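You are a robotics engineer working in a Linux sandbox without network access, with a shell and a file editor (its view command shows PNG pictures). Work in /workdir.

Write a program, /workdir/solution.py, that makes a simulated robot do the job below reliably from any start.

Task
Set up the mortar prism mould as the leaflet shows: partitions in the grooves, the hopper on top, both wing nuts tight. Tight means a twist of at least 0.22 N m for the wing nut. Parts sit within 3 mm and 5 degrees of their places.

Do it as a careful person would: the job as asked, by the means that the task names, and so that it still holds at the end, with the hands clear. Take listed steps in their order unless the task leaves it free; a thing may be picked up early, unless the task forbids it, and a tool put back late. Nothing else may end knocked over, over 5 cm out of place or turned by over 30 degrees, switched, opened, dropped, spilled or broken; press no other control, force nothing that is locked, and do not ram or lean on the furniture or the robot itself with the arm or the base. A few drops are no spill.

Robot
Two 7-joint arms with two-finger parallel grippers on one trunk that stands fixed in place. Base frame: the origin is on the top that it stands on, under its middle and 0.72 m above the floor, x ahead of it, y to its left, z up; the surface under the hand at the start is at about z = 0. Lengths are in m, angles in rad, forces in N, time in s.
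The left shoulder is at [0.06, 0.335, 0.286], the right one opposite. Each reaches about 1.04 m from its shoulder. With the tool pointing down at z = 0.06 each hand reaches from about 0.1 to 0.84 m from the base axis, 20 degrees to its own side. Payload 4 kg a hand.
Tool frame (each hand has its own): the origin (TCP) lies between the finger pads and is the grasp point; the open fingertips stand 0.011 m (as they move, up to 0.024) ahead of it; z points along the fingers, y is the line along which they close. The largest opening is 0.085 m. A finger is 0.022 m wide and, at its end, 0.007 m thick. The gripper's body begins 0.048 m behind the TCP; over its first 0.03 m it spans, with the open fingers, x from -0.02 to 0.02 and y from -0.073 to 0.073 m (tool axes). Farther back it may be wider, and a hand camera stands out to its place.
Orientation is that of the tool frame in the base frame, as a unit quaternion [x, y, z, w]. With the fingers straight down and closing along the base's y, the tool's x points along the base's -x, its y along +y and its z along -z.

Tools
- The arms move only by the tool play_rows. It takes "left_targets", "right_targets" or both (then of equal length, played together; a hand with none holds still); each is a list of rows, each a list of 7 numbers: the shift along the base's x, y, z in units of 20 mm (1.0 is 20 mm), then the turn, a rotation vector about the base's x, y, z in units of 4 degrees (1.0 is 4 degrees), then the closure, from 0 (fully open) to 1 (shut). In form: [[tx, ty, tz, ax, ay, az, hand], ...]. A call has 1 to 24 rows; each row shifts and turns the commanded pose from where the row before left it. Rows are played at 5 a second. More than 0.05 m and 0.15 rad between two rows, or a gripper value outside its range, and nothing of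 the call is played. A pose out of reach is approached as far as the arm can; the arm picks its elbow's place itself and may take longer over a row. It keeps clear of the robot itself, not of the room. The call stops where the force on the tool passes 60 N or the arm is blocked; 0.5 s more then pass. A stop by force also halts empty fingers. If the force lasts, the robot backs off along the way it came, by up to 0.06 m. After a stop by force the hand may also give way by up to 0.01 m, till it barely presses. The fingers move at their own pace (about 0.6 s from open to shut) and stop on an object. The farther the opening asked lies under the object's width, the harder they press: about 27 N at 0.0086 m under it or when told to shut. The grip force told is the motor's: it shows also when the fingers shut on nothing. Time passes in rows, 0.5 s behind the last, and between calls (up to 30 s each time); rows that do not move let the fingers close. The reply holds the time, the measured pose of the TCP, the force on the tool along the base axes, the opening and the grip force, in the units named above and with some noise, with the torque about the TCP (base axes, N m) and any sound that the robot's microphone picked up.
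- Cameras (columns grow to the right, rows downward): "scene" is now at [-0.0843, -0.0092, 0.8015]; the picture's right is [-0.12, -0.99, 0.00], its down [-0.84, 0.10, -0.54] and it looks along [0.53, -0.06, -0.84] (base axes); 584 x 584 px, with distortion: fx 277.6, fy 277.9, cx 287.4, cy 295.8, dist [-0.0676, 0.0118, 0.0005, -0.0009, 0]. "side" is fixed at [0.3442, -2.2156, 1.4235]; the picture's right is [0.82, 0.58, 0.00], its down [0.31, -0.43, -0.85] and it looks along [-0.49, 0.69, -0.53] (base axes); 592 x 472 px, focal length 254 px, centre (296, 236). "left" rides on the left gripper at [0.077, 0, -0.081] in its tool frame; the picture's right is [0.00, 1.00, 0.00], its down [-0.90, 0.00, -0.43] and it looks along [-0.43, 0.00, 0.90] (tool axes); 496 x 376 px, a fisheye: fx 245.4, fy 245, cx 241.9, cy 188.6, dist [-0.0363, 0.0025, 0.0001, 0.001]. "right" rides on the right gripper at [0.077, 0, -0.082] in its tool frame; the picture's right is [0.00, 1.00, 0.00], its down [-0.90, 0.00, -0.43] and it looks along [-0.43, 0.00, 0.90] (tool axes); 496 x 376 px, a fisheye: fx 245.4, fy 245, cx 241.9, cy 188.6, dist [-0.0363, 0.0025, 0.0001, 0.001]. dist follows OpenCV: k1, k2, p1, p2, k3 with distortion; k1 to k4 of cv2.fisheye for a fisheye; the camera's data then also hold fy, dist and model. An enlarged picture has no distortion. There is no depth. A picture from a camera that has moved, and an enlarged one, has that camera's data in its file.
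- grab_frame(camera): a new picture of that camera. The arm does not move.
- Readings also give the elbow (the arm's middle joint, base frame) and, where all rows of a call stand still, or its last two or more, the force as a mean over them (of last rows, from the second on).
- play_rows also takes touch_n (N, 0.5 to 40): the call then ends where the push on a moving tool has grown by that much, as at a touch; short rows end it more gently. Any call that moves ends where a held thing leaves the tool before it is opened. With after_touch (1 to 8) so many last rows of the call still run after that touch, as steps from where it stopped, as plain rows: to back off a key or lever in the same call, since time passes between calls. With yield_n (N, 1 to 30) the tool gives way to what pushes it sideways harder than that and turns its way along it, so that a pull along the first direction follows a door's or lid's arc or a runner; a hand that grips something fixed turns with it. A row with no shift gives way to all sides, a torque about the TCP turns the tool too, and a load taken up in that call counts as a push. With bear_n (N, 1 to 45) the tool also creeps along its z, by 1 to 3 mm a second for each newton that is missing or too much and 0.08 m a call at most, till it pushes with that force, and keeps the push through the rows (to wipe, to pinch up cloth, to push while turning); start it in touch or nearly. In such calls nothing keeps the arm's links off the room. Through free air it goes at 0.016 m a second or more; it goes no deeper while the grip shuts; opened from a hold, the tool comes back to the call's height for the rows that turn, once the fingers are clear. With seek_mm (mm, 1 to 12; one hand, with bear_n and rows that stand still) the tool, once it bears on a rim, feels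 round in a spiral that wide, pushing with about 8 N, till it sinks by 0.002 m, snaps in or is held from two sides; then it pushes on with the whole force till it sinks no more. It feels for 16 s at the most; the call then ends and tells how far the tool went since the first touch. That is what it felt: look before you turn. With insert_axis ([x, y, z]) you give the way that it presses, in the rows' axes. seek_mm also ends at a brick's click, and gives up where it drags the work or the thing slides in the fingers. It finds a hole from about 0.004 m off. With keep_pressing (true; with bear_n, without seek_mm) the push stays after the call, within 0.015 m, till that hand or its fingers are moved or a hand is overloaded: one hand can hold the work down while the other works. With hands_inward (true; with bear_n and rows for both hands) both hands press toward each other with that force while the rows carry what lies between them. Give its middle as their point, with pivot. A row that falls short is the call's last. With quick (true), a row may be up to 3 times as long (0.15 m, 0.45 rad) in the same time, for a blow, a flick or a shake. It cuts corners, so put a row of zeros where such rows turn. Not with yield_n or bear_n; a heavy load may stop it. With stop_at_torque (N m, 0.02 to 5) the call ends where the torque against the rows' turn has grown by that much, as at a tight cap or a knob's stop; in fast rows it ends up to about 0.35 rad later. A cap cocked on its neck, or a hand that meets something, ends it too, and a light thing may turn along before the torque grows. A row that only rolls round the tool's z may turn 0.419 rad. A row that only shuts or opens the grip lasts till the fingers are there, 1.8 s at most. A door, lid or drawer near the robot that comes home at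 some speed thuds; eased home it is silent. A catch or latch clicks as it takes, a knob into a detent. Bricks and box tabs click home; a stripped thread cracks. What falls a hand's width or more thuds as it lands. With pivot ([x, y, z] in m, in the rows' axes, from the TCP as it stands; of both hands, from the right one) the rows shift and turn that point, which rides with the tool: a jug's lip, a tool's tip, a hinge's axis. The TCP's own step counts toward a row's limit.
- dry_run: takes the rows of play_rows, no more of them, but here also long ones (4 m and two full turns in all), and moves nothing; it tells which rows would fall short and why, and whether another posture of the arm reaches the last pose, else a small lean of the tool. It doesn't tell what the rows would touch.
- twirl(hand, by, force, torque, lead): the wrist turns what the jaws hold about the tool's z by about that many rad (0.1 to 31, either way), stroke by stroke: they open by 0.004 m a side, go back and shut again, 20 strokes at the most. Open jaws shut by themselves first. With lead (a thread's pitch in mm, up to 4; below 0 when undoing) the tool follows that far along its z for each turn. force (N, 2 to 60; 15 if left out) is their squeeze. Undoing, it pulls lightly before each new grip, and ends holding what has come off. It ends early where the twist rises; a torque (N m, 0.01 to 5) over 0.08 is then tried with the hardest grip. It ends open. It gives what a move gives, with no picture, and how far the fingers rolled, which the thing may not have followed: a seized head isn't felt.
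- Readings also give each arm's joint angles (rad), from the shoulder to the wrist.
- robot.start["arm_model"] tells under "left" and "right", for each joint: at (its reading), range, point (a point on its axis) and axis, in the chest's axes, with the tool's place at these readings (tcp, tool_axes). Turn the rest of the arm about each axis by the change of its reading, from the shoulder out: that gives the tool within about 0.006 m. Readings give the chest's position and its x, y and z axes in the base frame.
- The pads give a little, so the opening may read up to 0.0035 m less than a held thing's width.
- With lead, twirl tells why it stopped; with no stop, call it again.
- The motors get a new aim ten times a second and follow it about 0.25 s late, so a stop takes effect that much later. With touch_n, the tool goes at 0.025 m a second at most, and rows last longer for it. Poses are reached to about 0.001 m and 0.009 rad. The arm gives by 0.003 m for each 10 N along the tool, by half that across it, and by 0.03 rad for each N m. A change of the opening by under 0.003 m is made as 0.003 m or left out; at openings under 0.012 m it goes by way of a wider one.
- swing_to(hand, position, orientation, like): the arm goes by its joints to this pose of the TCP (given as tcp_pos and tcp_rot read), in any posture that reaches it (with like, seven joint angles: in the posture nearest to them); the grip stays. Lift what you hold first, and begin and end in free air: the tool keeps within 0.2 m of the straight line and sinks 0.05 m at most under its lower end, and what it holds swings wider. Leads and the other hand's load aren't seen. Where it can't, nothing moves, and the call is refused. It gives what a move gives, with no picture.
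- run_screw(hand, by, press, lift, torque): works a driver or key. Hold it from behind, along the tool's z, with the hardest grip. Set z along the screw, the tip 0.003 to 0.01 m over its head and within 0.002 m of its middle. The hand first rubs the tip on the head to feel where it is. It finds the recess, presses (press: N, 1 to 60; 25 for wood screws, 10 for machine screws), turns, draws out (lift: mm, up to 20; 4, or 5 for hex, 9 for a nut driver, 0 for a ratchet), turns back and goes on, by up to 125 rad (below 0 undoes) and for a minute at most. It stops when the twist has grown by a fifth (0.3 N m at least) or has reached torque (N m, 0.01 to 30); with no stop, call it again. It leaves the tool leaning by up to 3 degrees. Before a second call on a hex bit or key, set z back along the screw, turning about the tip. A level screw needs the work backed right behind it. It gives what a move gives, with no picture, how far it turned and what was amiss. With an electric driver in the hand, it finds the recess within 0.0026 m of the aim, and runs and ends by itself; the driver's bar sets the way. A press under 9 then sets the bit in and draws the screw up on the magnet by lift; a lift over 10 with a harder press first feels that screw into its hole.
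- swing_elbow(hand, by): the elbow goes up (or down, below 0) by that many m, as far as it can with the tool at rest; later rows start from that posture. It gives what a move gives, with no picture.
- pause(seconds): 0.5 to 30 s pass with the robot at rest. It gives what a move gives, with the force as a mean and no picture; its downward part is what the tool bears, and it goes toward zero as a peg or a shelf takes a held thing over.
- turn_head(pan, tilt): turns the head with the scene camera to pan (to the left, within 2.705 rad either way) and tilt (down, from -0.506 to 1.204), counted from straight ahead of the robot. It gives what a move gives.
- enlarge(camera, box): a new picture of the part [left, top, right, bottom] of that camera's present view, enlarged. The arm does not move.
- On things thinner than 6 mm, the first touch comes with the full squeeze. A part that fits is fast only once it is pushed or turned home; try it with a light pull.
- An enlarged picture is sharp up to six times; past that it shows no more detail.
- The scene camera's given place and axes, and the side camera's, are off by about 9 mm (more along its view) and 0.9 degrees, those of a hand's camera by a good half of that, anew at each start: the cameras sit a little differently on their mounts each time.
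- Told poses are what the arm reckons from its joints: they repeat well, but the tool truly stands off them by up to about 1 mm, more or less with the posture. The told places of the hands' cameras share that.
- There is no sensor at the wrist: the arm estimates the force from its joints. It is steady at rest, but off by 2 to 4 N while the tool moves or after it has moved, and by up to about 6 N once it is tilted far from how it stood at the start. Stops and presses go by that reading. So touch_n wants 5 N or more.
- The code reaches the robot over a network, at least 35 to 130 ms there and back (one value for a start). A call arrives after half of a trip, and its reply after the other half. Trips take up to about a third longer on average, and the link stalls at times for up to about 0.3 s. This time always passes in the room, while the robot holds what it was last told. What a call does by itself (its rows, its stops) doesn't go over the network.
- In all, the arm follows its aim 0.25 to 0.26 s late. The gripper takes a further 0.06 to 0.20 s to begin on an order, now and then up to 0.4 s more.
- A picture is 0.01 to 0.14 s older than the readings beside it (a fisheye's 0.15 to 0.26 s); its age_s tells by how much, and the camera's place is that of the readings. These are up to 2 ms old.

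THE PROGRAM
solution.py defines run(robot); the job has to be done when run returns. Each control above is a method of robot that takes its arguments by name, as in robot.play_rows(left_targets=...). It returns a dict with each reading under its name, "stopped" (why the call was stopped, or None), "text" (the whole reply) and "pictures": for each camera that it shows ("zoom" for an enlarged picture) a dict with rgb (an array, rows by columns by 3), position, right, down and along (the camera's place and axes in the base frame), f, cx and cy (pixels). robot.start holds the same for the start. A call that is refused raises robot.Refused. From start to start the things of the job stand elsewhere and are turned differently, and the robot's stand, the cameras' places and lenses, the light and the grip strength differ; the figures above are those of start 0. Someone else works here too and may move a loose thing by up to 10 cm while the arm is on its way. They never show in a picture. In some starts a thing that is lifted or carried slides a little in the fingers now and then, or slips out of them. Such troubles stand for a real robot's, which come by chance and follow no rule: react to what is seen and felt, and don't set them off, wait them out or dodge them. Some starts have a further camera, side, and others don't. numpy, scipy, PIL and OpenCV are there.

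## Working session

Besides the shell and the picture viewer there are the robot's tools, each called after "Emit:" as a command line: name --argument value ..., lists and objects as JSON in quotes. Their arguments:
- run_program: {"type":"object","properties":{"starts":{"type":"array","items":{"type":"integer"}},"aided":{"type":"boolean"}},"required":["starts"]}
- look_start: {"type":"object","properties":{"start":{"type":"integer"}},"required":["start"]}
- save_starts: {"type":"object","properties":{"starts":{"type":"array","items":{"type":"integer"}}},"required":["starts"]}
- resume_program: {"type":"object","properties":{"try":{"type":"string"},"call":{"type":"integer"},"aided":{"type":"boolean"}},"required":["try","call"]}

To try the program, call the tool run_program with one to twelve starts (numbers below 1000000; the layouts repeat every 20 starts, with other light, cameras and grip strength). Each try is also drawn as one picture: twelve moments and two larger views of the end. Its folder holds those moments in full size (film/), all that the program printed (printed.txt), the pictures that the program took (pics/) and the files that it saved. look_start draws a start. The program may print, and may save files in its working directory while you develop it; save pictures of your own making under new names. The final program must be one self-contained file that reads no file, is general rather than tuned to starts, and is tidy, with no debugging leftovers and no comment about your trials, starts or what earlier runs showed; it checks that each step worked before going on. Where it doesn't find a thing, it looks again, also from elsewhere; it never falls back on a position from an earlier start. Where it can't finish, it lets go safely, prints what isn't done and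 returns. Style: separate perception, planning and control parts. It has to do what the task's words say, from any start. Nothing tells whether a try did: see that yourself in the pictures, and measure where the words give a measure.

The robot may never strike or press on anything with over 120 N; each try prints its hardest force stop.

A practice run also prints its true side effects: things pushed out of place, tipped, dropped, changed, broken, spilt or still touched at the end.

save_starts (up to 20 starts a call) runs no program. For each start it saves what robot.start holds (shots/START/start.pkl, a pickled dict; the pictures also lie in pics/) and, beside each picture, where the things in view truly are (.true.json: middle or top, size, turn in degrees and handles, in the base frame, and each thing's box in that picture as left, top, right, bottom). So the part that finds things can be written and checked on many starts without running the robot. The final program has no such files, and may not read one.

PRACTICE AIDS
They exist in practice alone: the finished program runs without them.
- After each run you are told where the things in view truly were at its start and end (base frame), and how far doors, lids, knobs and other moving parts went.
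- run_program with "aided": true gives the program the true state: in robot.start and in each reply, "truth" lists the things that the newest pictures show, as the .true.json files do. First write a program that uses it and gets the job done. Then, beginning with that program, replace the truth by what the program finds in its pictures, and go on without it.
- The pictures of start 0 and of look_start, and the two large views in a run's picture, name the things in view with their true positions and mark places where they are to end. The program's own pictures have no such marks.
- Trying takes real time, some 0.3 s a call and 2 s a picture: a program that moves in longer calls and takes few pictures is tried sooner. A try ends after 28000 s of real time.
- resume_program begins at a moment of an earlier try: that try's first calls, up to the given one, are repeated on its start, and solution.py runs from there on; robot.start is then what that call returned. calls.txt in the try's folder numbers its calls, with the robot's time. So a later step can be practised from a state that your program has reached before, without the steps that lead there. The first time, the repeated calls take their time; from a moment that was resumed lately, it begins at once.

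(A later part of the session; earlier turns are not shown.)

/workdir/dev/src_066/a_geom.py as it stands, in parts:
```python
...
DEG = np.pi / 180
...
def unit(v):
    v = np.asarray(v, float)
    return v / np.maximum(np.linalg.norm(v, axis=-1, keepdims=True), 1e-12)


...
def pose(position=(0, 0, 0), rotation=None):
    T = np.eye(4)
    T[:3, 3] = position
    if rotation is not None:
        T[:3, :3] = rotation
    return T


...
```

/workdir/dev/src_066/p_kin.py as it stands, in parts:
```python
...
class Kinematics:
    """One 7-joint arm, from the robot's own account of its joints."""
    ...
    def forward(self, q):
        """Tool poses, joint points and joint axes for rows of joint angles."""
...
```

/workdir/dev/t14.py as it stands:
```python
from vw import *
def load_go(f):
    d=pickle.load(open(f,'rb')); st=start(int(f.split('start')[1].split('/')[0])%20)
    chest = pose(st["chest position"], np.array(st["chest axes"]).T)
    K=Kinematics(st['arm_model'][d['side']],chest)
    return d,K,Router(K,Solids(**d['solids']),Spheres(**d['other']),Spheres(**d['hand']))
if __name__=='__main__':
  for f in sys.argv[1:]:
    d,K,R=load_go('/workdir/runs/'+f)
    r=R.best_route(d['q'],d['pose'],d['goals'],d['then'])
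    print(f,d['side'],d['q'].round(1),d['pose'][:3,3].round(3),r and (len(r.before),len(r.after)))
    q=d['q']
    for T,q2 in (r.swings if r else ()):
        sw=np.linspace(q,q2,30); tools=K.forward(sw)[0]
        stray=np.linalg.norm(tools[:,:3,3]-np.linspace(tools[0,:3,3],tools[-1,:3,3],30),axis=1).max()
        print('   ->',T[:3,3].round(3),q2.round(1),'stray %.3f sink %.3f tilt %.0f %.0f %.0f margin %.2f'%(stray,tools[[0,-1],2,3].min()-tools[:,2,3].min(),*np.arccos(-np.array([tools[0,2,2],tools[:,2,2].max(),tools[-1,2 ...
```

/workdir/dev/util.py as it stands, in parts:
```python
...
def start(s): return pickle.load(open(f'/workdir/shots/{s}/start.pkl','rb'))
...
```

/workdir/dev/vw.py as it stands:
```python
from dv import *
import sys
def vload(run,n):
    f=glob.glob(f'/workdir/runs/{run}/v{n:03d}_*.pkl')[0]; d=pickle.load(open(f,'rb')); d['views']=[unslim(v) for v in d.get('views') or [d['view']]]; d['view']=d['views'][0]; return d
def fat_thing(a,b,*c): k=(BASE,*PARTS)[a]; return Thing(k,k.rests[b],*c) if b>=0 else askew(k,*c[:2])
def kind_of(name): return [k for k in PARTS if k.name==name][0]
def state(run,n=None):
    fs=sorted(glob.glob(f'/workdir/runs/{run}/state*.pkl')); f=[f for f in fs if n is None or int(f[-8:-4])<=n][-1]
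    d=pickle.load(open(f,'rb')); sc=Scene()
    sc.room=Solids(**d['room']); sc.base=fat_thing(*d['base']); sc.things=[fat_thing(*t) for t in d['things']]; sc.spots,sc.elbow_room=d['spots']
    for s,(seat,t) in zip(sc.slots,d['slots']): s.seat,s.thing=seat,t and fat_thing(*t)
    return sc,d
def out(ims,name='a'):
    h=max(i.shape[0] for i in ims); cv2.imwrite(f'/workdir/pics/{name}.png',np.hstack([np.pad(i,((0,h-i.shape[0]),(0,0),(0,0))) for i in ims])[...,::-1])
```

View /workdir/runs/067_start325/film.png

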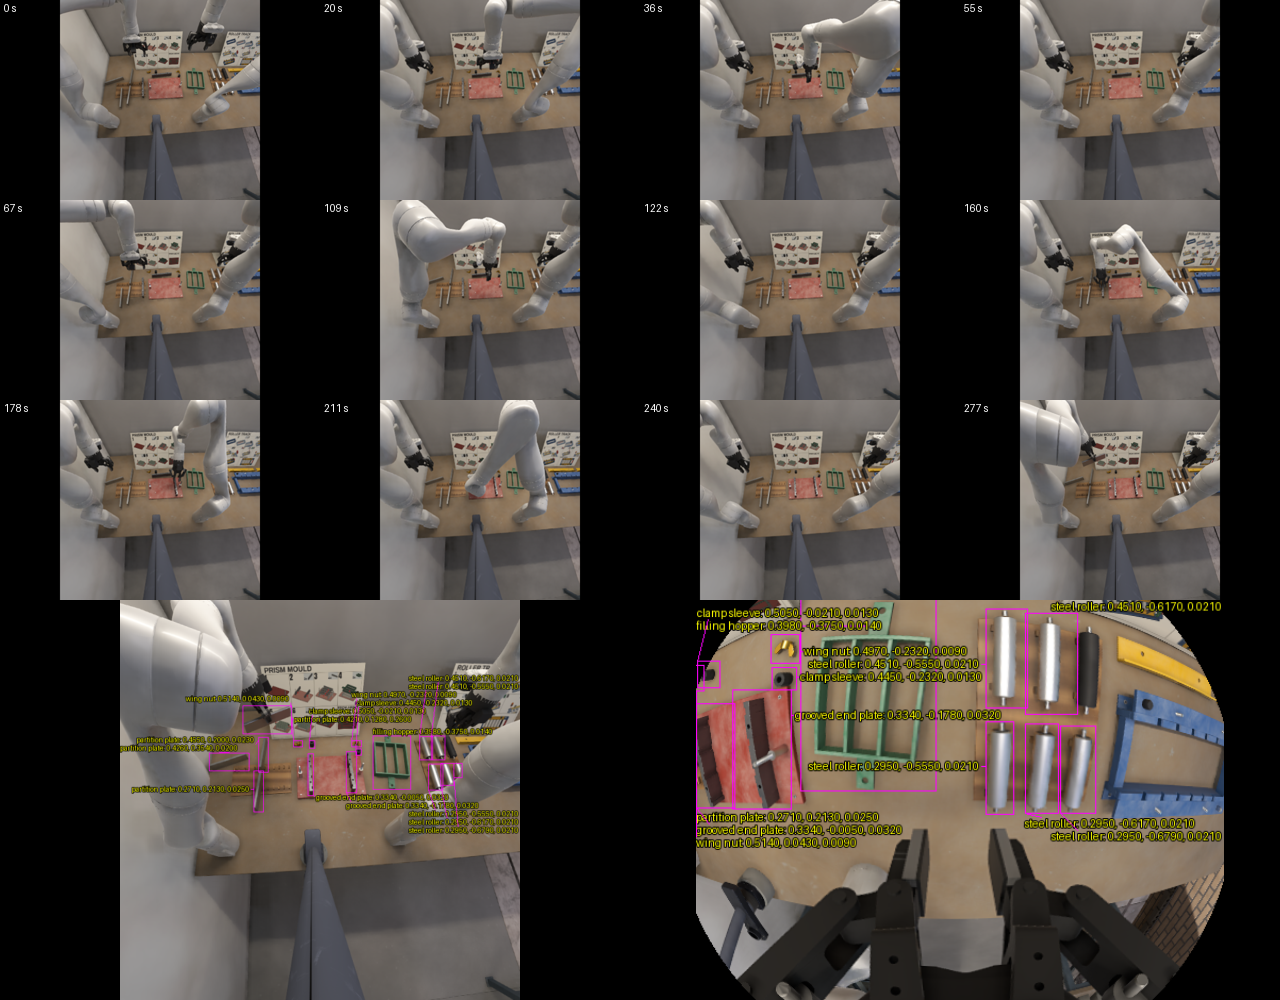

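```bash
cd /workdir/dev; export OMP_NUM_THREADS=1; cat > t25.py <<'E'
from t14 import *
import re
KK={}
def kin(s,side):
    if (s,side) not in KK:
        st=start(s%20); KK[s,side]=Kinematics(st['arm_model'][side],pose(st["chest position"], np.array(st["chest axes"]).T))
    return KK[s,side]
arr=lambda s: np.array([float(x) for x in s.split()])
rows=[]
for f in sorted(glob.glob('/workdir/runs/06[0-6]_*/log.txt')):
    run=f.split('/')[-2]; s=int(run.split('start')[1]); last=None; side='left'; held=False
    for l in open(f):
        w=l.split()
        if not w or not w[0].isdigit(): continue
        n=int(w[0])
        if 'grasp w' in l: held=True
        if 'seated?' in l or ' down ' in l or 'slipped' in l: held=False
        if 'PLAN left' in l or 'PLAN right' in l: side=w[4]
        m=re.search(r'swing (\w+) \[(.*?)\] \[(.*?)\]',l)
        if m:
            side=m[1]; q=arr(m[3])
            if last and last[0]==n-1 and last[1]==side: rows.append((run,n,side,held,True,last[2],q,kin(s,side)))
            last=n,side,q
        m=re.search(r'refused \[(.*?)\] \[(.*?)\]',l)
        if m: rows.append((run,n,side,held,False,arr(m[1]),arr(m[2]),kin(s,side)))
def feat(a,b,K):
    sw=np.linspace(a,b,30); T,P,_=K.forward(sw)
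    stray=np.linalg.norm(T[:,:3,3]-np.linspace(T[0,:3,3],T[-1,:3,3],30),axis=1).max()
    tilt=np.arccos(-T[:,2,2].clip(-1,1))/DEG
    return stray,T[[0,-1],2,3].min()-T[:,2,3].min(),tilt.max()-max(tilt[0],tilt[-1]),np.abs(a-b)[:6].max(),abs(a[6]-b[6]),np.hypot(P[:,3,0],P[:,3,1]).min(),P[:,3,1].max()
if __name__=='__main__':
  print(len(rows),sum(r[4] for r in rows))
  for run,n,side,held,ok,a,b,K in rows:
    if not ok or held and a[1]*b[1]<=0: print('ok ' if ok else 'REF',run,n,side[0],'H' if held else '-',' '.join('%.1f'%x for x in a),'>',' '.join('%.1f'%x for x in b),'| str %.2f sink %.2f tilt %.0f dq %.1f d7 %.1f el %.2f %.2f'%feat(a,b,K))
E
python3 t25.py | cut -c1-170 | head -90
```

```text
257 105
ok  061_start121 406 l H -0.8 -0.2 -1.2 2.2 -0.4 0.4 2.7 > 0.6 0.3 -0.5 1.9 0.8 1.2 0.3 | str 0.06 sink 0.01 tilt 0 dq 1.4 d7 2.4 el 0.27 0.34
REF 061_start121 634 l H 1.1 0.3 1.0 2.1 -0.7 0.9 1.7 > 1.3 0.8 0.3 1.6 0.5 1.5 -0.9 | str 0.07 sink 0.03 tilt 0 dq 1.2 d7 2.6 el 0.15 0.22
REF 061_start121 663 l H 1.2 0.3 1.3 2.2 -0.6 0.7 -2.4 > 1.3 0.8 0.8 1.7 0.4 1.2 2.6 | str 0.04 sink 0.01 tilt 0 dq 1.0 d7 5.0 el 0.15 0.21
REF 061_start121 664 l H 1.2 0.3 1.3 2.2 -0.6 0.7 -2.4 > 0.8 0.7 -0.0 1.7 0.8 1.5 2.2 | str 0.09 sink 0.03 tilt 0 dq 1.4 d7 4.6 el 0.23 0.21
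REF 061_start121 666 l H 2.0 0.5 1.9 1.9 -0.6 1.2 -2.8 > 0.9 0.6 -0.3 1.5 0.7 1.9 2.1 | str 0.10 sink 0.06 tilt 0 dq 2.2 d7 4.9 el 0.12 0.15
REF 061_start121 667 l H 2.0 0.5 1.9 1.9 -0.6 1.2 -2.8 > 1.0 0.4 0.6 1.4 -0.0 1.5 0.9 | str 0.03 sink 0.02 tilt 0 dq 1.3 d7 3.7 el 0.13 0.19
REF 061_start121 668 l H 2.0 0.5 1.9 1.9 -0.6 1.2 -2.8 > 2.1 -0.1 1.4 1.9 0.2 1.0 2.7 | str 0.03 sink 0.01 tilt 0 dq 0.8 d7 5.5 el 0.14 0.36
REF 061_start121 669 l H 2.0 0.5 1.9 1.9 -0.6 1.2 -2.8 > 2.8 -0.1 2.3 1.8 0.2 1.0 2.8 | str 0.04 sink 0.00 tilt 0 dq 0.8 d7 5.6 el 0.14 0.33
REF 061_start121 783 l H 1.4 0.5 1.7 2.2 -0.8 0.9 -2.1 > 1.2 0.8 0.6 1.7 0.5 1.3 2.4 | str 0.07 sink 0.03 tilt 0 dq 1.3 d7 4.5 el 0.16 0.13
REF 061_start123 172 l H -1.4 -0.3 -1.7 2.2 -0.3 1.0 -0.1 > 0.8 0.5 -0.6 1.7 0.3 1.1 0.1 | str 0.09 sink 0.00 tilt 3 dq 2.2 d7 0.2 el 0.21 0.35
REF 061_start123 174 l H -1.4 -0.4 -1.5 2.2 -0.5 1.1 0.2 > 0.8 0.3 0.4 1.6 -0.1 1.2 2.8 | str 0.08 sink 0.00 tilt 12 dq 2.2 d7 2.6 el 0.17 0.34
REF 061_start123 317 l H -2.1 -0.2 -2.5 1.7 -0.1 1.3 1.9 > 0.4 0.3 -0.2 1.9 0.1 1.0 0.9 | str 0.08 sink 0.00 tilt 8 dq 2.5 d7 1.0 el 0.26 0.36
REF 061_start123 319 l H -2.1 -0.2 -2.5 1.7 -0.1 1.3 1.9 > 1.0 0.3 0.6 1.9 -0.2 1.0 1.2 | str 0.08 sink 0.00 tilt 12 dq 3.1 d7 0.7 el 0.26 0.35
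REF 061_start123 322 l H -2.0 -0.2 -2.1 1.6 -0.1 1.4 2.1 > 1.6 0.3 1.5 1.7 -0.3 1.4 2.2 | str 0.06 sink 0.02 tilt 8 dq 3.6 d7 0.1 el 0.21 0.34
REF 061_start123 324 l H -1.7 -0.4 -1.5 1.6 -0.4 1.5 2.5 > -0.1 0.3 -0.8 1.4 0.2 1.5 1.5 | str 0.07 sink 0.00 tilt 6 dq 1.6 d7 1.0 el 0.18 0.36
REF 061_start123 325 l H -1.7 -0.4 -1.5 1.6 -0.4 1.5 2.5 > 0.4 0.1 0.0 1.7 -0.0 1.4 1.9 | str 0.07 sink 0.00 tilt 7 dq 2.1 d7 0.6 el 0.18 0.34
REF 061_start123 328 l H -2.0 -0.4 -2.2 1.4 -0.3 1.5 -2.1 > -0.4 0.2 -0.9 1.6 0.1 1.4 1.7 | str 0.09 sink 0.00 tilt 8 dq 1.6 d7 3.8 el 0.20 0.37
REF 061_start123 577 r H 2.2 -0.4 2.1 1.9 0.4 1.0 -0.3 > 1.6 0.2 0.9 2.1 -0.2 1.0 1.0 | str 0.08 sink 0.00 tilt 5 dq 1.2 d7 1.3 el 0.25 -0.24
REF 061_start123 579 r H 2.1 -0.3 2.0 1.7 0.3 1.3 -0.2 > 0.8 0.1 0.0 1.8 -0.0 1.3 0.8 | str 0.07 sink 0.00 tilt 6 dq 2.0 d7 1.0 el 0.32 -0.30
REF 061_start123 580 r H 2.1 -0.3 2.0 1.7 0.3 1.3 -0.2 > 0.1 0.3 -0.9 2.0 0.3 1.0 0.4 | str 0.09 sink 0.00 tilt 16 dq 2.9 d7 0.6 el 0.32 -0.30
REF 061_start123 581 r H 2.1 -0.3 2.0 1.7 0.3 1.3 -0.2 > -0.2 0.8 -1.7 2.0 0.9 1.4 -0.2 | str 0.08 sink 0.04 tilt 34 dq 3.7 d7 0.0 el 0.28 -0.24
ok  061_start123 583 r H 2.0 -0.7 1.4 1.7 0.7 1.6 -0.7 > 1.5 0.3 0.8 2.1 -0.3 0.8 1.1 | str 0.09 sink 0.00 tilt 5 dq 1.0 d7 1.8 el 0.22 -0.20
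REF 061_start136 118 l H -1.9 -0.4 -1.6 1.8 -0.1 1.4 -0.1 > 0.7 0.5 -0.5 1.2 0.3 1.4 -1.6 | str 0.14 sink 0.00 tilt 0 dq 2.6 d7 1.5 el 0.19 0.36
REF 061_start136 120 l H -1.4 -0.3 -1.7 1.8 -0.3 1.0 1.5 > 1.0 0.5 0.6 1.4 -0.0 1.6 -0.8 | str 0.09 sink 0.00 tilt 0 dq 2.4 d7 2.3 el 0.21 0.34
REF 061_start136 122 l H -1.0 -0.3 -1.3 1.9 -0.3 1.0 1.5 > 0.6 0.7 -0.7 1.4 0.5 1.2 -1.7 | str 0.10 sink 0.00 tilt 1 dq 1.6 d7 3.2 el 0.23 0.35
ok  061_start136 124 l H -0.5 -0.0 -1.2 1.9 0.2 0.9 0.9 > 0.7 0.3 -0.0 1.6 0.3 1.3 -0.2 | str 0.01 sink 0.00 tilt 0 dq 1.2 d7 1.1 el 0.30 0.34
REF 061_start136 517 l H 1.2 0.7 1.2 1.7 -0.6 1.2 -1.3 > 0.9 0.9 -0.1 1.4 0.7 1.7 2.2 | str 0.08 sink 0.03 tilt 0 dq 1.3 d7 3.5 el 0.19 0.08
REF 061_start138 205 r H 0.3 1.2 -1.4 1.4 0.6 1.4 1.6 > 0.3 0.9 -1.5 1.7 1.5 1.7 -1.9 | str 0.05 sink 0.01 tilt 0 dq 0.9 d7 3.5 el 0.45 -0.22
REF 061_start138 206 r H 0.3 1.2 -1.4 1.4 0.6 1.4 1.6 > 0.7 0.4 -0.7 1.7 1.0 1.1 -1.7 | str 0.06 sink 0.01 tilt 0 dq 0.8 d7 3.3 el 0.30 -0.19
REF 062_start141 552 r H -2.3 -0.4 -2.3 1.9 -0.3 1.0 0.6 > -0.9 0.3 -1.6 2.2 0.4 1.0 -0.5 | str 0.05 sink 0.00 tilt 4 dq 1.4 d7 1.1 el 0.24 -0.19
ok  062_start141 554 r H -1.7 -0.2 -1.9 2.3 -0.2 0.8 0.4 > -0.5 1.1 -2.0 2.3 0.9 1.5 -1.3 | str 0.09 sink 0.00 tilt 4 dq 1.3 d7 1.7 el 0.25 -0.24
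REF 062_start143 476 r H -2.2 -0.6 -2.6 1.2 -0.3 1.5 2.5 > -1.4 0.7 -1.4 2.0 -0.3 0.9 0.1 | str 0.15 sink 0.00 tilt 0 dq 1.3 d7 2.4 el 0.21 -0.13
REF 062_start143 478 r H -2.0 -0.4 -2.6 1.4 -0.3 1.4 2.4 > -1.2 0.3 -0.7 2.2 -0.8 1.3 0.7 | str 0.07 sink 0.00 tilt 0 dq 1.9 d7 1.7 el 0.21 -0.17
REF 062_start143 479 r H -2.0 -0.4 -2.6 1.4 -0.3 1.4 2.4 > -0.6 0.2 0.1 2.2 -0.9 1.4 0.9 | str 0.08 sink 0.00 tilt 0 dq 2.7 d7 1.5 el 0.20 -0.17
REF 062_start143 481 r H -2.2 -0.3 -2.5 1.6 -0.2 1.4 2.7 > 0.1 0.2 0.4 2.3 -1.2 1.2 0.8 | str 0.08 sink 0.00 tilt 0 dq 2.9 d7 1.9 el 0.24 -0.22
REF 062_start143 483 r H -2.1 -0.2 -2.5 1.7 -0.2 1.3 2.6 > 0.4 0.4 1.3 2.2 -1.0 1.8 1.2 | str 0.08 sink 0.00 tilt 3 dq 3.8 d7 1.4 el 0.26 -0.25
REF 062_start143 484 r H -2.1 -0.2 -2.5 1.7 -0.2 1.3 2.6 > -0.4 0.6 -1.5 1.7 0.5 1.5 1.8 | str 0.10 sink 0.00 tilt 0 dq 1.7 d7 0.8 el 0.26 -0.25
REF 062_start143 485 r H -2.1 -0.2 -2.5 1.7 -0.2 1.3 2.6 > 0.2 0.3 -0.4 1.5 0.1 1.4 2.4 | str 0.09 sink 0.00 tilt 8 dq 2.3 d7 0.2 el 0.26 -0.25
REF 062_start143 486 r H -2.1 -0.2 -2.5 1.7 -0.2 1.3 2.6 > 0.8 0.3 0.4 1.5 -0.1 1.4 -2.7 | str 0.09 sink 0.00 tilt 10 dq 2.9 d7 5.3 el 0.26 -0.24
REF 062_start143 487 r H -2.1 -0.2 -2.5 1.7 -0.2 1.3 2.6 > 1.3 0.3 1.1 1.7 -0.4 1.3 0.7 | str 0.08 sink 0.01 tilt 13 dq 3.6 d7 1.9 el 0.23 -0.21
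ok  062_start143 490 r H -1.9 -0.5 -1.7 1.5 -0.6 1.6 2.0 > -0.8 0.2 -1.6 1.7 0.1 1.4 2.2 | str 0.04 sink 0.00 tilt 0 dq 1.1 d7 0.2 el 0.17 -0.13
REF 062_start146 163 l H -2.2 -0.3 -2.2 1.7 -0.3 1.7 0.0 > 0.9 0.7 -0.9 1.2 0.5 1.9 -0.1 | str 0.15 sink 0.00 tilt 0 dq 3.1 d7 0.1 el 0.25 0.39
REF 062_start146 165 l H -1.6 -0.3 -1.5 1.9 -0.8 1.1 -1.8 > -0.4 0.3 -0.9 1.7 0.0 1.6 -0.6 | str 0.06 sink 0.00 tilt 0 dq 1.2 d7 1.2 el 0.21 0.38
REF 062_start146 167 l H -1.3 -0.3 -1.3 2.0 -0.8 1.1 -1.8 > 0.4 0.6 -0.6 1.7 0.6 1.4 0.4 | str 0.09 sink 0.00 tilt 0 dq 1.7 d7 2.2 el 0.21 0.36
REF 064_start280 818 l H -0.1 0.5 1.0 2.3 -0.9 1.5 1.6 > 0.5 0.4 1.3 2.1 -0.4 1.2 -2.9 | str 0.03 sink 0.01 tilt 0 dq 0.6 d7 4.5 el 0.33 0.36
REF 064_start281 426 r H -2.0 -0.3 -2.2 1.7 -0.3 1.2 0.5 > -0.4 0.6 -1.4 1.7 0.7 1.3 -0.5 | str 0.11 sink 0.00 tilt 7 dq 1.6 d7 1.0 el 0.23 -0.21
REF 064_start281 428 r H -2.0 -0.3 -2.3 1.7 -0.3 1.2 0.4 > 0.5 0.2 0.0 1.7 -0.0 1.1 0.1 | str 0.10 sink 0.00 tilt 11 dq 2.5 d7 0.3 el 0.23 -0.21
REF 064_start281 429 r H -2.0 -0.3 -2.3 1.7 -0.3 1.2 0.4 > -0.6 1.1 -1.0 1.4 0.3 1.9 -2.3 | str 0.18 sink 0.00 tilt 0 dq 1.4 d7 2.7 el 0.23 -0.21
REF 064_start281 430 r H -2.0 -0.3 -2.3 1.7 -0.3 1.2 0.4 > 0.5 0.2 0.0 1.7 -0.0 1.1 0.1 | str 0.10 sink 0.00 tilt 11 dq 2.5 d7 0.3 el 0.23 -0.21
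REF 064_start281 431 r H -2.0 -0.3 -2.3 1.7 -0.3 1.2 0.4 > -0.8 0.7 -0.2 1.7 -0.8 1.4 -2.3 | str 0.16 sink 0.00 tilt 0 dq 2.1 d7 2.7 el 0.23 -0.21
REF 064_start281 433 r H -1.8 -0.2 -2.2 1.8 -0.2 1.1 0.3 > -1.5 0.8 -1.0 2.0 -0.3 1.1 -2.6 | str 0.09 sink 0.00 tilt 0 dq 1.2 d7 2.9 el 0.25 -0.24
REF 064_start281 435 r H -1.8 -0.1 -2.2 1.8 -0.1 1.2 0.2 > -0.3 0.6 0.6 1.6 -1.0 1.8 -2.2 | str 0.08 sink 0.00 tilt 3 dq 2.8 d7 2.4 el 0.29 -0.28
REF 064_start281 437 r H -1.9 -0.2 -2.2 1.7 -0.2 1.2 0.3 > -0.0 0.4 0.3 2.4 -1.3 1.2 -1.9 | str 0.08 sink 0.00 tilt 2 dq 2.5 d7 2.2 el 0.25 -0.24
REF 064_start281 438 r H -1.9 -0.2 -2.2 1.7 -0.2 1.2 0.3 > -0.5 0.6 -1.6 1.7 0.6 1.4 -0.6 | str 0.08 sink 0.00 tilt 5 dq 1.4 d7 0.9 el 0.25 -0.24
REF 064_start281 440 r H -1.6 -0.4 -1.6 1.7 -0.5 1.3 0.6 > 0.5 0.2 0.0 1.7 -0.0 1.2 0.1 | str 0.09 sink 0.00 tilt 9 dq 2.1 d7 0.5 el 0.17 -0.16
REF 064_start281 443 r H -2.1 -0.3 -2.4 1.6 -0.2 1.2 0.4 > 0.5 0.2 0.0 1.7 -0.0 1.2 0.1 | str 0.10 sink 0.00 tilt 11 dq 2.6 d7 0.3 el 0.23 -0.21
REF 064_start281 444 r H -2.1 -0.3 -2.4 1.6 -0.2 1.2 0.4 > 1.4 0.4 1.1 1.6 -0.3 1.3 -0.6 | str 0.12 sink 0.01 tilt 15 dq 3.5 d7 1.0 el 0.19 -0.16
REF 064_start281 522 r H -2.2 -0.2 -2.3 2.3 -1.1 0.8 2.0 > -0.4 0.8 -0.2 1.6 -0.3 1.7 1.1 | str 0.17 sink 0.00 tilt 0 dq 2.1 d7 0.9 el 0.27 -0.25
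REF 064_start281 524 r H -2.0 -0.4 -1.7 2.0 -1.0 1.2 1.9 > -0.9 0.3 -1.2 2.0 -0.3 0.7 1.1 | str 0.05 sink 0.00 tilt 0 dq 1.1 d7 0.8 el 0.21 -0.17
REF 064_start284 493 l H 1.4 0.4 1.2 2.0 -0.5 1.0 0.7 > 1.0 0.9 0.1 1.4 0.5 1.8 2.1 | str 0.05 sink 0.02 tilt 0 dq 1.1 d7 1.4 el 0.18 0.16
REF 065_start314 680 l H -2.3 -0.4 -2.0 2.0 -0.7 0.8 0.9 > 0.2 0.7 -0.6 2.0 1.3 1.5 -1.1 | str 0.16 sink 0.00 tilt 0 dq 2.5 d7 2.0 el 0.24 0.42
REF 065_start314 703 l H -2.6 -0.6 -2.1 1.7 -0.5 1.2 0.8 > -0.3 0.5 -1.3 2.0 0.6 1.1 -2.0 | str 0.12 sink 0.00 tilt 6 dq 2.3 d7 2.8 el 0.23 0.42
REF 065_start314 705 l H -2.6 -0.5 -2.0 1.5 -0.4 1.4 0.7 > 0.1 0.1 -0.5 1.8 0.1 1.3 -1.5 | str 0.10 sink 0.00 tilt 9 dq 2.7 d7 2.2 el 0.21 0.34
REF 065_start314 707 l H -2.1 -0.1 -1.9 1.9 -0.1 1.3 0.4 > 1.0 0.3 0.5 2.0 -0.2 1.0 -1.2 | str 0.04 sink 0.00 tilt 6 dq 3.1 d7 1.6 el 0.26 0.36
REF 065_start314 709 l H -2.1 -0.1 -1.9 1.9 -0.1 1.3 0.4 > 1.8 0.2 1.3 1.8 -0.2 1.3 -1.2 | str 0.03 sink 0.00 tilt 5 dq 3.9 d7 1.6 el 0.25 0.34
REF 065_start314 711 l H -1.8 -0.3 -2.1 1.7 -0.3 1.3 -0.0 > -0.2 0.5 -1.1 1.9 0.5 1.1 -1.9 | str 0.09 sink 0.00 tilt 6 dq 1.6 d7 1.9 el 0.21 0.41
REF 065_start314 713 l H -2.2 -0.3 -2.5 1.6 -0.2 1.3 -0.1 > 1.0 0.3 0.5 2.1 -0.2 0.8 -1.2 | str 0.10 sink 0.00 tilt 16 dq 3.2 d7 1.1 el 0.24 0.34
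REF 065_start314 716 l H -2.1 -0.2 -2.5 1.6 -0.1 1.4 -0.2 > 1.5 0.3 1.3 1.7 -0.3 1.3 -1.0 | str 0.07 sink 0.01 tilt 10 dq 3.8 d7 0.8 el 0.22 0.34
REF 065_start314 721 l H -1.9 -0.6 -1.4 1.6 -0.6 1.6 0.6 > -0.4 0.7 -1.8 1.8 0.7 1.6 -2.3 | str 0.10 sink 0.00 tilt 6 dq 1.5 d7 2.9 el 0.16 0.46
REF 065_start314 746 l H -2.4 -0.9 -1.4 1.5 -0.9 1.8 -2.1 > -0.5 0.5 -1.6 1.8 0.5 1.4 -2.0 | str 0.12 sink 0.00 tilt 3 dq 1.9 d7 0.1 el 0.17 0.44
REF 065_start314 749 l H -2.2 -0.3 -2.5 1.6 -0.2 1.3 -1.1 > 0.2 0.3 -0.5 2.1 0.2 0.8 -1.6 | str 0.09 sink 0.00 tilt 13 dq 2.4 d7 0.5 el 0.24 0.36
REF 065_start314 750 l H -2.2 -0.3 -2.5 1.6 -0.2 1.3 -1.1 > 1.0 0.2 0.5 2.0 -0.1 0.9 -1.2 | str 0.10 sink 0.00 tilt 12 dq 3.2 d7 0.1 el 0.23 0.34
REF 065_start314 751 l H -2.2 -0.3 -2.5 1.6 -0.2 1.3 -1.1 > -0.5 0.4 -1.5 1.8 0.4 1.4 -1.9 | str 0.08 sink 0.00 tilt 3 dq 1.7 d7 0.8 el 0.25 0.42
REF 065_start314 752 l H -2.2 -0.3 -2.5 1.6 -0.2 1.3 -1.1 > 1.8 0.2 1.3 1.8 -0.2 1.3 -1.2 | str 0.09 sink 0.00 tilt 13 dq 4.0 d7 0.1 el 0.23 0.34
REF 065_start314 755 l H -1.9 -0.5 -1.7 1.5 -0.4 1.6 -0.7 > -0.0 0.4 -0.8 2.1 0.4 0.9 -1.8 | str 0.09 sink 0.00 tilt 1 dq 1.9 d7 1.1 el 0.17 0.37
REF 065_start314 756 l H -1.9 -0.5 -1.7 1.5 -0.4 1.6 -0.7 > 0.6 0.2 0.0 2.0 -0.0 0.9 -1.4 | str 0.11 sink 0.00 tilt 9 dq 2.5 d7 0.7 el 0.16 0.34
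REF 065_start314 758 l H -1.6 -0.4 -1.5 1.7 -0.4 1.5 -0.8 > 1.3 0.3 0.9 2.0 -0.3 1.0 -1.0 | str 0.09 sink 0.00 tilt 17 dq 2.9 d7 0.2 el 0.17 0.34
REF 065_start314 759 l H -1.6 -0.4 -1.5 1.7 -0.4 1.5 -0.8 > -0.4 0.7 -1.6 2.0 0.8 1.3 -2.3 | str 0.08 sink 0.00 tilt 3 dq 1.2 d7 1.5 el 0.17 0.45
REF 065_start314 760 l H -1.6 -0.4 -1.5 1.7 -0.4 1.5 -0.8 > 1.8 0.2 1.7 1.7 -0.2 1.4 -0.9 | str 0.09 sink 0.00 tilt 15 dq 3.4 d7 0.1 el 0.17 0.34
REF 065_start314 783 l H -2.4 -0.7 -2.0 1.7 -0.6 1.2 -0.3 > -0.3 0.5 -1.3 2.0 0.6 1.1 -2.0 | str 0.13 sink 0.00 tilt 5 dq 2.1 d7 1.7 el 0.19 0.41
REF 065_start314 785 l H -2.1 -0.4 -1.7 2.1 -0.5 1.0 -0.3 > 0.2 0.3 -0.5 1.9 0.2 1.0 -1.5 | str 0.07 sink 0.00 tilt 8 dq 2.3 d7 1.2 el 0.21 0.35
REF 065_start314 786 l H -2.1 -0.4 -1.7 2.1 -0.5 1.0 -0.3 > 1.0 0.2 0.5 2.0 -0.1 0.9 -1.2 | str 0.09 sink 0.00 tilt 14 dq 3.1 d7 0.9 el 0.20 0.34
REF 066_start321 523 l H -2.2 -0.7 -1.9 1.4 -0.7 1.9 -1.1 > 0.1 0.3 0.0 2.1 0.2 1.0 -0.6 | str 0.15 sink 0.00 tilt 0 dq 2.3 d7 0.5 el 0.15 0.35
REF 066_start323 154 l H -1.4 -0.3 -1.7 2.2 -0.3 1.0 -0.1 > 0.8 0.5 -0.6 1.7 0.3 1.1 0.1 | str 0.09 sink 0.00 tilt 3 dq 2.2 d7 0.2 el 0.21 0.35
REF 066_start323 156 l H -1.4 -0.4 -1.5 2.2 -0.5 1.1 0.1 > 0.8 0.3 0.4 1.6 -0.1 1.2 2.8 | str 0.08 sink 0.00 tilt 12 dq 2.2 d7 2.7 el 0.17 0.34
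REF 066_start323 158 l H -2.1 -0.4 -2.2 1.6 -0.3 1.3 -2.2 > 0.6 0.1 0.0 2.2 0.0 0.9 -0.6 | str 0.09 sink 0.00 tilt 9 dq 2.7 d7 1.6 el 0.20 0.34
REF 066_start323 193 l H -1.8 -0.5 -1.7 1.8 -0.7 1.3 -1.8 > 0.4 0.3 0.0 1.6 -0.2 1.3 -1.3 | str 0.13 sink 0.00 tilt 13 dq 2.2 d7 0.5 el 0.15 0.34
REF 066_start323 195 l H -1.5 -0.4 -1.5 1.8 -0.6 1.3 -1.9 > 0.2 0.4 -0.7 1.6 0.4 1.5 0.6 | str 0.09 sink 0.00 tilt 0 dq 1.7 d7 2.5 el 0.17 0.36
REF 066_start323 197 l H -1.6 -0.3 -1.7 1.8 -0.5 1.2 -2.1 > 0.9 0.3 0.8 1.6 -0.4 1.4 -1.1 | str 0.09 sink 0.00 tilt 14 dq 2.5 d7 1.0 el 0.21 0.34
```

```bash
cd /workdir/dev; export OMP_NUM_THREADS=1; python3 - <<'E'
from t25 import *
def f2(a,b,K):
    sw=np.linspace(a,b,30); T,P,_=K.forward(sw); z=T[:,:3,2]
    lerp=unit(np.linspace(z[0],z[-1],30))
    dev=np.arccos((z*lerp).sum(1).clip(-1,1)).max()/DEG
    d0=np.arccos((z@z[0]).clip(-1,1)).max()/DEG
    up=T[:,2,:3]; du=np.minimum(np.arccos((up@up[0]).clip(-1,1)),np.arccos((up@up[-1]).clip(-1,1))).max()/DEG
    du0=np.arccos((up@up[0]).clip(-1,1)).max()/DEG; du1=np.arccos(np.clip(up[0]@up[-1],-1,1))/DEG
    return dev,d0,du,du0,du1,np.abs(a-b)[:3].max(),np.abs(a-b)[3:6].max(),np.linalg.norm((a-b)[:6]),np.arccos(-z[:,2].clip(-1,1)).max()/DEG
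A=np.array([f2(a,b,K)+feat(a,b,K) for run,n,side,held,ok,a,b,K in rows if held and ok]); R=np.array([f2(a,b,K)+feat(a,b,K) for run,n,side,held,ok,a,b,K in rows if held and not ok]); F=np.array([f2(a,b,K)+feat(a,b,K) for run,n,side,held,ok,a,b,K in rows if not held and ok])
print(len(A),len(R),len(F),sum(not r[3] and not r[4] for r in rows))
for i,nm in enumerate('dev d0 du du0 du1 dq123 dq456 norm tiltmax stray sink tilt dq d7 el ely'.split()):
    print(nm,'ok',np.percentile(A[:,i],[0,50,90,100]).round(2),'ref',np.percentile(R[:,i],[0,5,15,50,100]).round(2),'free',np.percentile(F[:,i],[50,100]).round(2))
print(A[:,[0,2,3,4,5,7,9,13]].round(1))
E
```

```text
61 151 44 1
dev ok [ 0.13  2.07 12.38 24.42] ref [ 0.69  5.26  7.87 12.82 36.64] free [ 3.08 32.75]
d0 ok [ 1.08  9.05 50.82 73.85] ref [ 4.79  6.58  9.86 16.63 72.17] free [ 8.73 68.01]
du ok [ 0.8   2.97 26.06 45.69] ref [ 2.53  5.76  8.28 14.19 60.45] free [ 4.53 42.56]
du0 ok [ 0.95  5.4  42.02 62.73] ref [ 2.53  6.57  9.08 15.35 73.05] free [ 7.18 73.72]
du1 ok [ 0.73  4.03 42.02 62.73] ref [ 0.62  1.08  1.68  3.99 66.81] free [ 5.94 62.25]
dq123 ok [0.1 0.6 1.  1.7] ref [0.2 0.9 1.4 2.3 4.2] free [0.75 1.6 ]
dq456 ok [0.1 0.4 0.9 1.3] ref [0.  0.1 0.2 0.6 2. ] free [0.5 1.3]
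norm ok [0.24 0.84 1.61 2.21] ref [0.42 1.59 2.12 3.1  5.61] free [1.22 2.28]
tiltmax ok [ 1.84 19.98 43.94 57.4 ] ref [ 5.45  8.16 11.29 16.6  63.27] free [12.8  57.87]
stray ok [0.   0.01 0.06 0.09] ref [0.   0.04 0.06 0.09 0.18] free [0.03 0.09]
sink ok [0.   0.   0.   0.02] ref [0.   0.   0.   0.   0.06] free [0.   0.04]
tilt ok [0.   0.   2.15 4.98] ref [ 0.    0.    0.    4.62 33.59] free [ 0.   13.71]
dq ok [0.2 0.6 1.1 1.7] ref [0.2  1.05 1.4  2.3  4.2 ] free [0.8 1.6]
d7 ok [0.  0.7 2.1 4.2] ref [0.  0.1 0.3 1.4 5.6] free [0.5 4.7]
el ok [0.15 0.23 0.32 0.41] ref [0.12 0.15 0.17 0.21 0.45] free [0.23 0.42]
ely ok [-0.39  0.18  0.27  0.34] ref [-0.3  -0.24 -0.19  0.34  0.46] free [0.18 0.46]
[[20.2 29.  42.  42.   1.   1.4  0.1  2.2]
 [ 0.2  1.8  3.6  3.6  0.3  0.4  0.   0.3]
 [ 1.5  3.2  6.4  6.4  1.1  1.5  0.   0.8]
 [18.3 19.9 22.5  3.   1.4  2.2  0.1  2.4]
 [ 1.8 10.  19.6 19.6  0.7  1.3  0.   0.1]
 [ 1.   2.8  5.4  5.4  0.5  0.6  0.   0.3]
 [ 3.6  2.8  4.4  2.6  0.6  0.9  0.   1.3]
 [ 1.6  5.3  6.9  6.8  1.   1.6  0.   2.2]
 [21.3 44.8 61.1 61.1  0.9  1.7  0.1  2.5]
 [ 1.3  6.8  7.3  3.7  0.3  0.8  0.   2. ]
 [12.4 35.9 57.4 57.4  0.6  1.4  0.   2.1]
 [ 5.3  5.5  5.5  3.2  1.   1.2  0.   0.7]
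 [ 1.8 10.2 18.  18.   0.6  1.   0.   2.1]
 [ 0.1  2.1  3.7  3.3  0.2  0.2  0.   2.2]
 [ 7.1  5.8  8.   2.5  1.   1.8  0.1  1.8]
 [ 1.1  0.8  1.6  1.3  0.4  0.5  0.   0.2]
 [ 4.6  5.6  6.9  3.5  0.8  1.2  0.   0.2]
 [ 5.2  2.3  4.   1.7  0.3  0.8  0.   0.2]
 [ 1.6  4.6  8.9  8.9  0.2  0.5  0.   0.5]
 [ 5.1  8.3 11.   6.3  1.2  1.8  0.   1.1]
 [ 1.2  7.5 13.4 13.4  0.3  0.6  0.   1.2]
 [ 0.4  0.9  0.9  0.9  0.4  0.5  0.   2. ]
 [24.4 26.1 53.8 52.   1.7  2.1  0.1  1.4]
 [ 7.4  3.5  4.9  4.9  0.7  1.1  0.   2.1]
 [ 1.8  2.6  3.6  3.6  0.6  0.7  0.   1. ]
 [ 3.1 34.  62.7 62.7  0.5  0.8  0.   1.5]
 [ 6.3  5.3  8.4  5.5  1.3  2.2  0.1  1.7]
 [ 1.4  2.8  5.6  5.6  1.1  1.5  0.   0.2]
 [12.8 45.7 60.1 60.1  0.8  1.6  0.   1.6]
 [ 0.3  7.  14.1 14.1  0.2  0.5  0.   1.5]
 [ 1.8  2.3  3.4  3.4  0.1  0.6  0.   0.6]
 [ 0.1  2.1  4.3  4.3  0.2  0.2  0.   0. ]
 [ 1.1  2.4  5.   5.   0.3  0.8  0.   0.7]
 [11.7 27.4 56.1 56.1  1.   1.4  0.1  0.7]
 [ 1.1  0.8  1.6  1.3  0.4  0.5  0.   0.2]
 [ 4.6  5.6  6.9  3.5  0.8  1.2  0.   0.2]
 [ 5.2  2.3  4.   1.7  0.3  0.8  0.   0.2]
 [ 2.4  3.8  5.2  3.6  0.6  1.1  0.   0.4]
 [ 3.2  2.3  2.9  2.9  0.3  0.6  0.   0.5]
 [16.7  2.6  4.3  4.3  0.6  1.5  0.1  0.6]
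 [ 2.2  1.5  2.   2.   0.6  0.8  0.   0.4]
 [11.9  2.   3.1  2.9  0.5  1.4  0.   0.2]
 [ 0.3  2.3  4.6  4.6  0.3  0.4  0.   0.1]
 [ 2.   2.8  5.6  5.6  0.5  0.7  0.   0.4]
 [ 3.   2.4  2.4  1.2  0.7  0.9  0.   1.3]
 [ 2.9  2.7  5.5  5.5  0.5  0.9  0.   0.6]
 [ 8.6  3.3  5.6  2.6  0.9  1.3  0.1  0.3]
 [ 3.3  5.5  5.5  4.   0.1  0.8  0.   1.3]
 [ 2.1 12.1 12.1  1.3  0.3  0.8  0.   1.7]
 [ 0.5  1.9  1.9  1.1  0.6  0.8  0.   1. ]
 [ 2.9  2.8  2.8  1.6  0.7  0.9  0.   0.3]
 [ 3.3  3.5  3.6  0.7  0.8  1.   0.   0.3]
 [ 0.3  1.   2.1  1.8  0.2  0.5  0.   1.2]
 [ 1.9  1.6  3.1  2.5  0.8  1.   0.   0.4]
 [ 0.5  2.5  4.9  4.9  0.5  0.6  0.   0.1]
 [ 0.8  4.9  6.1  3.   0.3  0.7  0.   2.1]
 [ 0.4  2.2  4.5  4.5  0.2  0.6  0.   1.2]
 [ 0.4  3.   4.1  4.1  0.4  0.6  0.   0.9]
 [ 0.4  2.2  4.3  4.3  0.3  0.4  0.   0.1]
 [ 0.4  1.5  3.1  3.1  0.3  0.4  0.   0.2]
 [ 2.5 19.  22.6  6.   1.   1.2  0.   4.2]]
```

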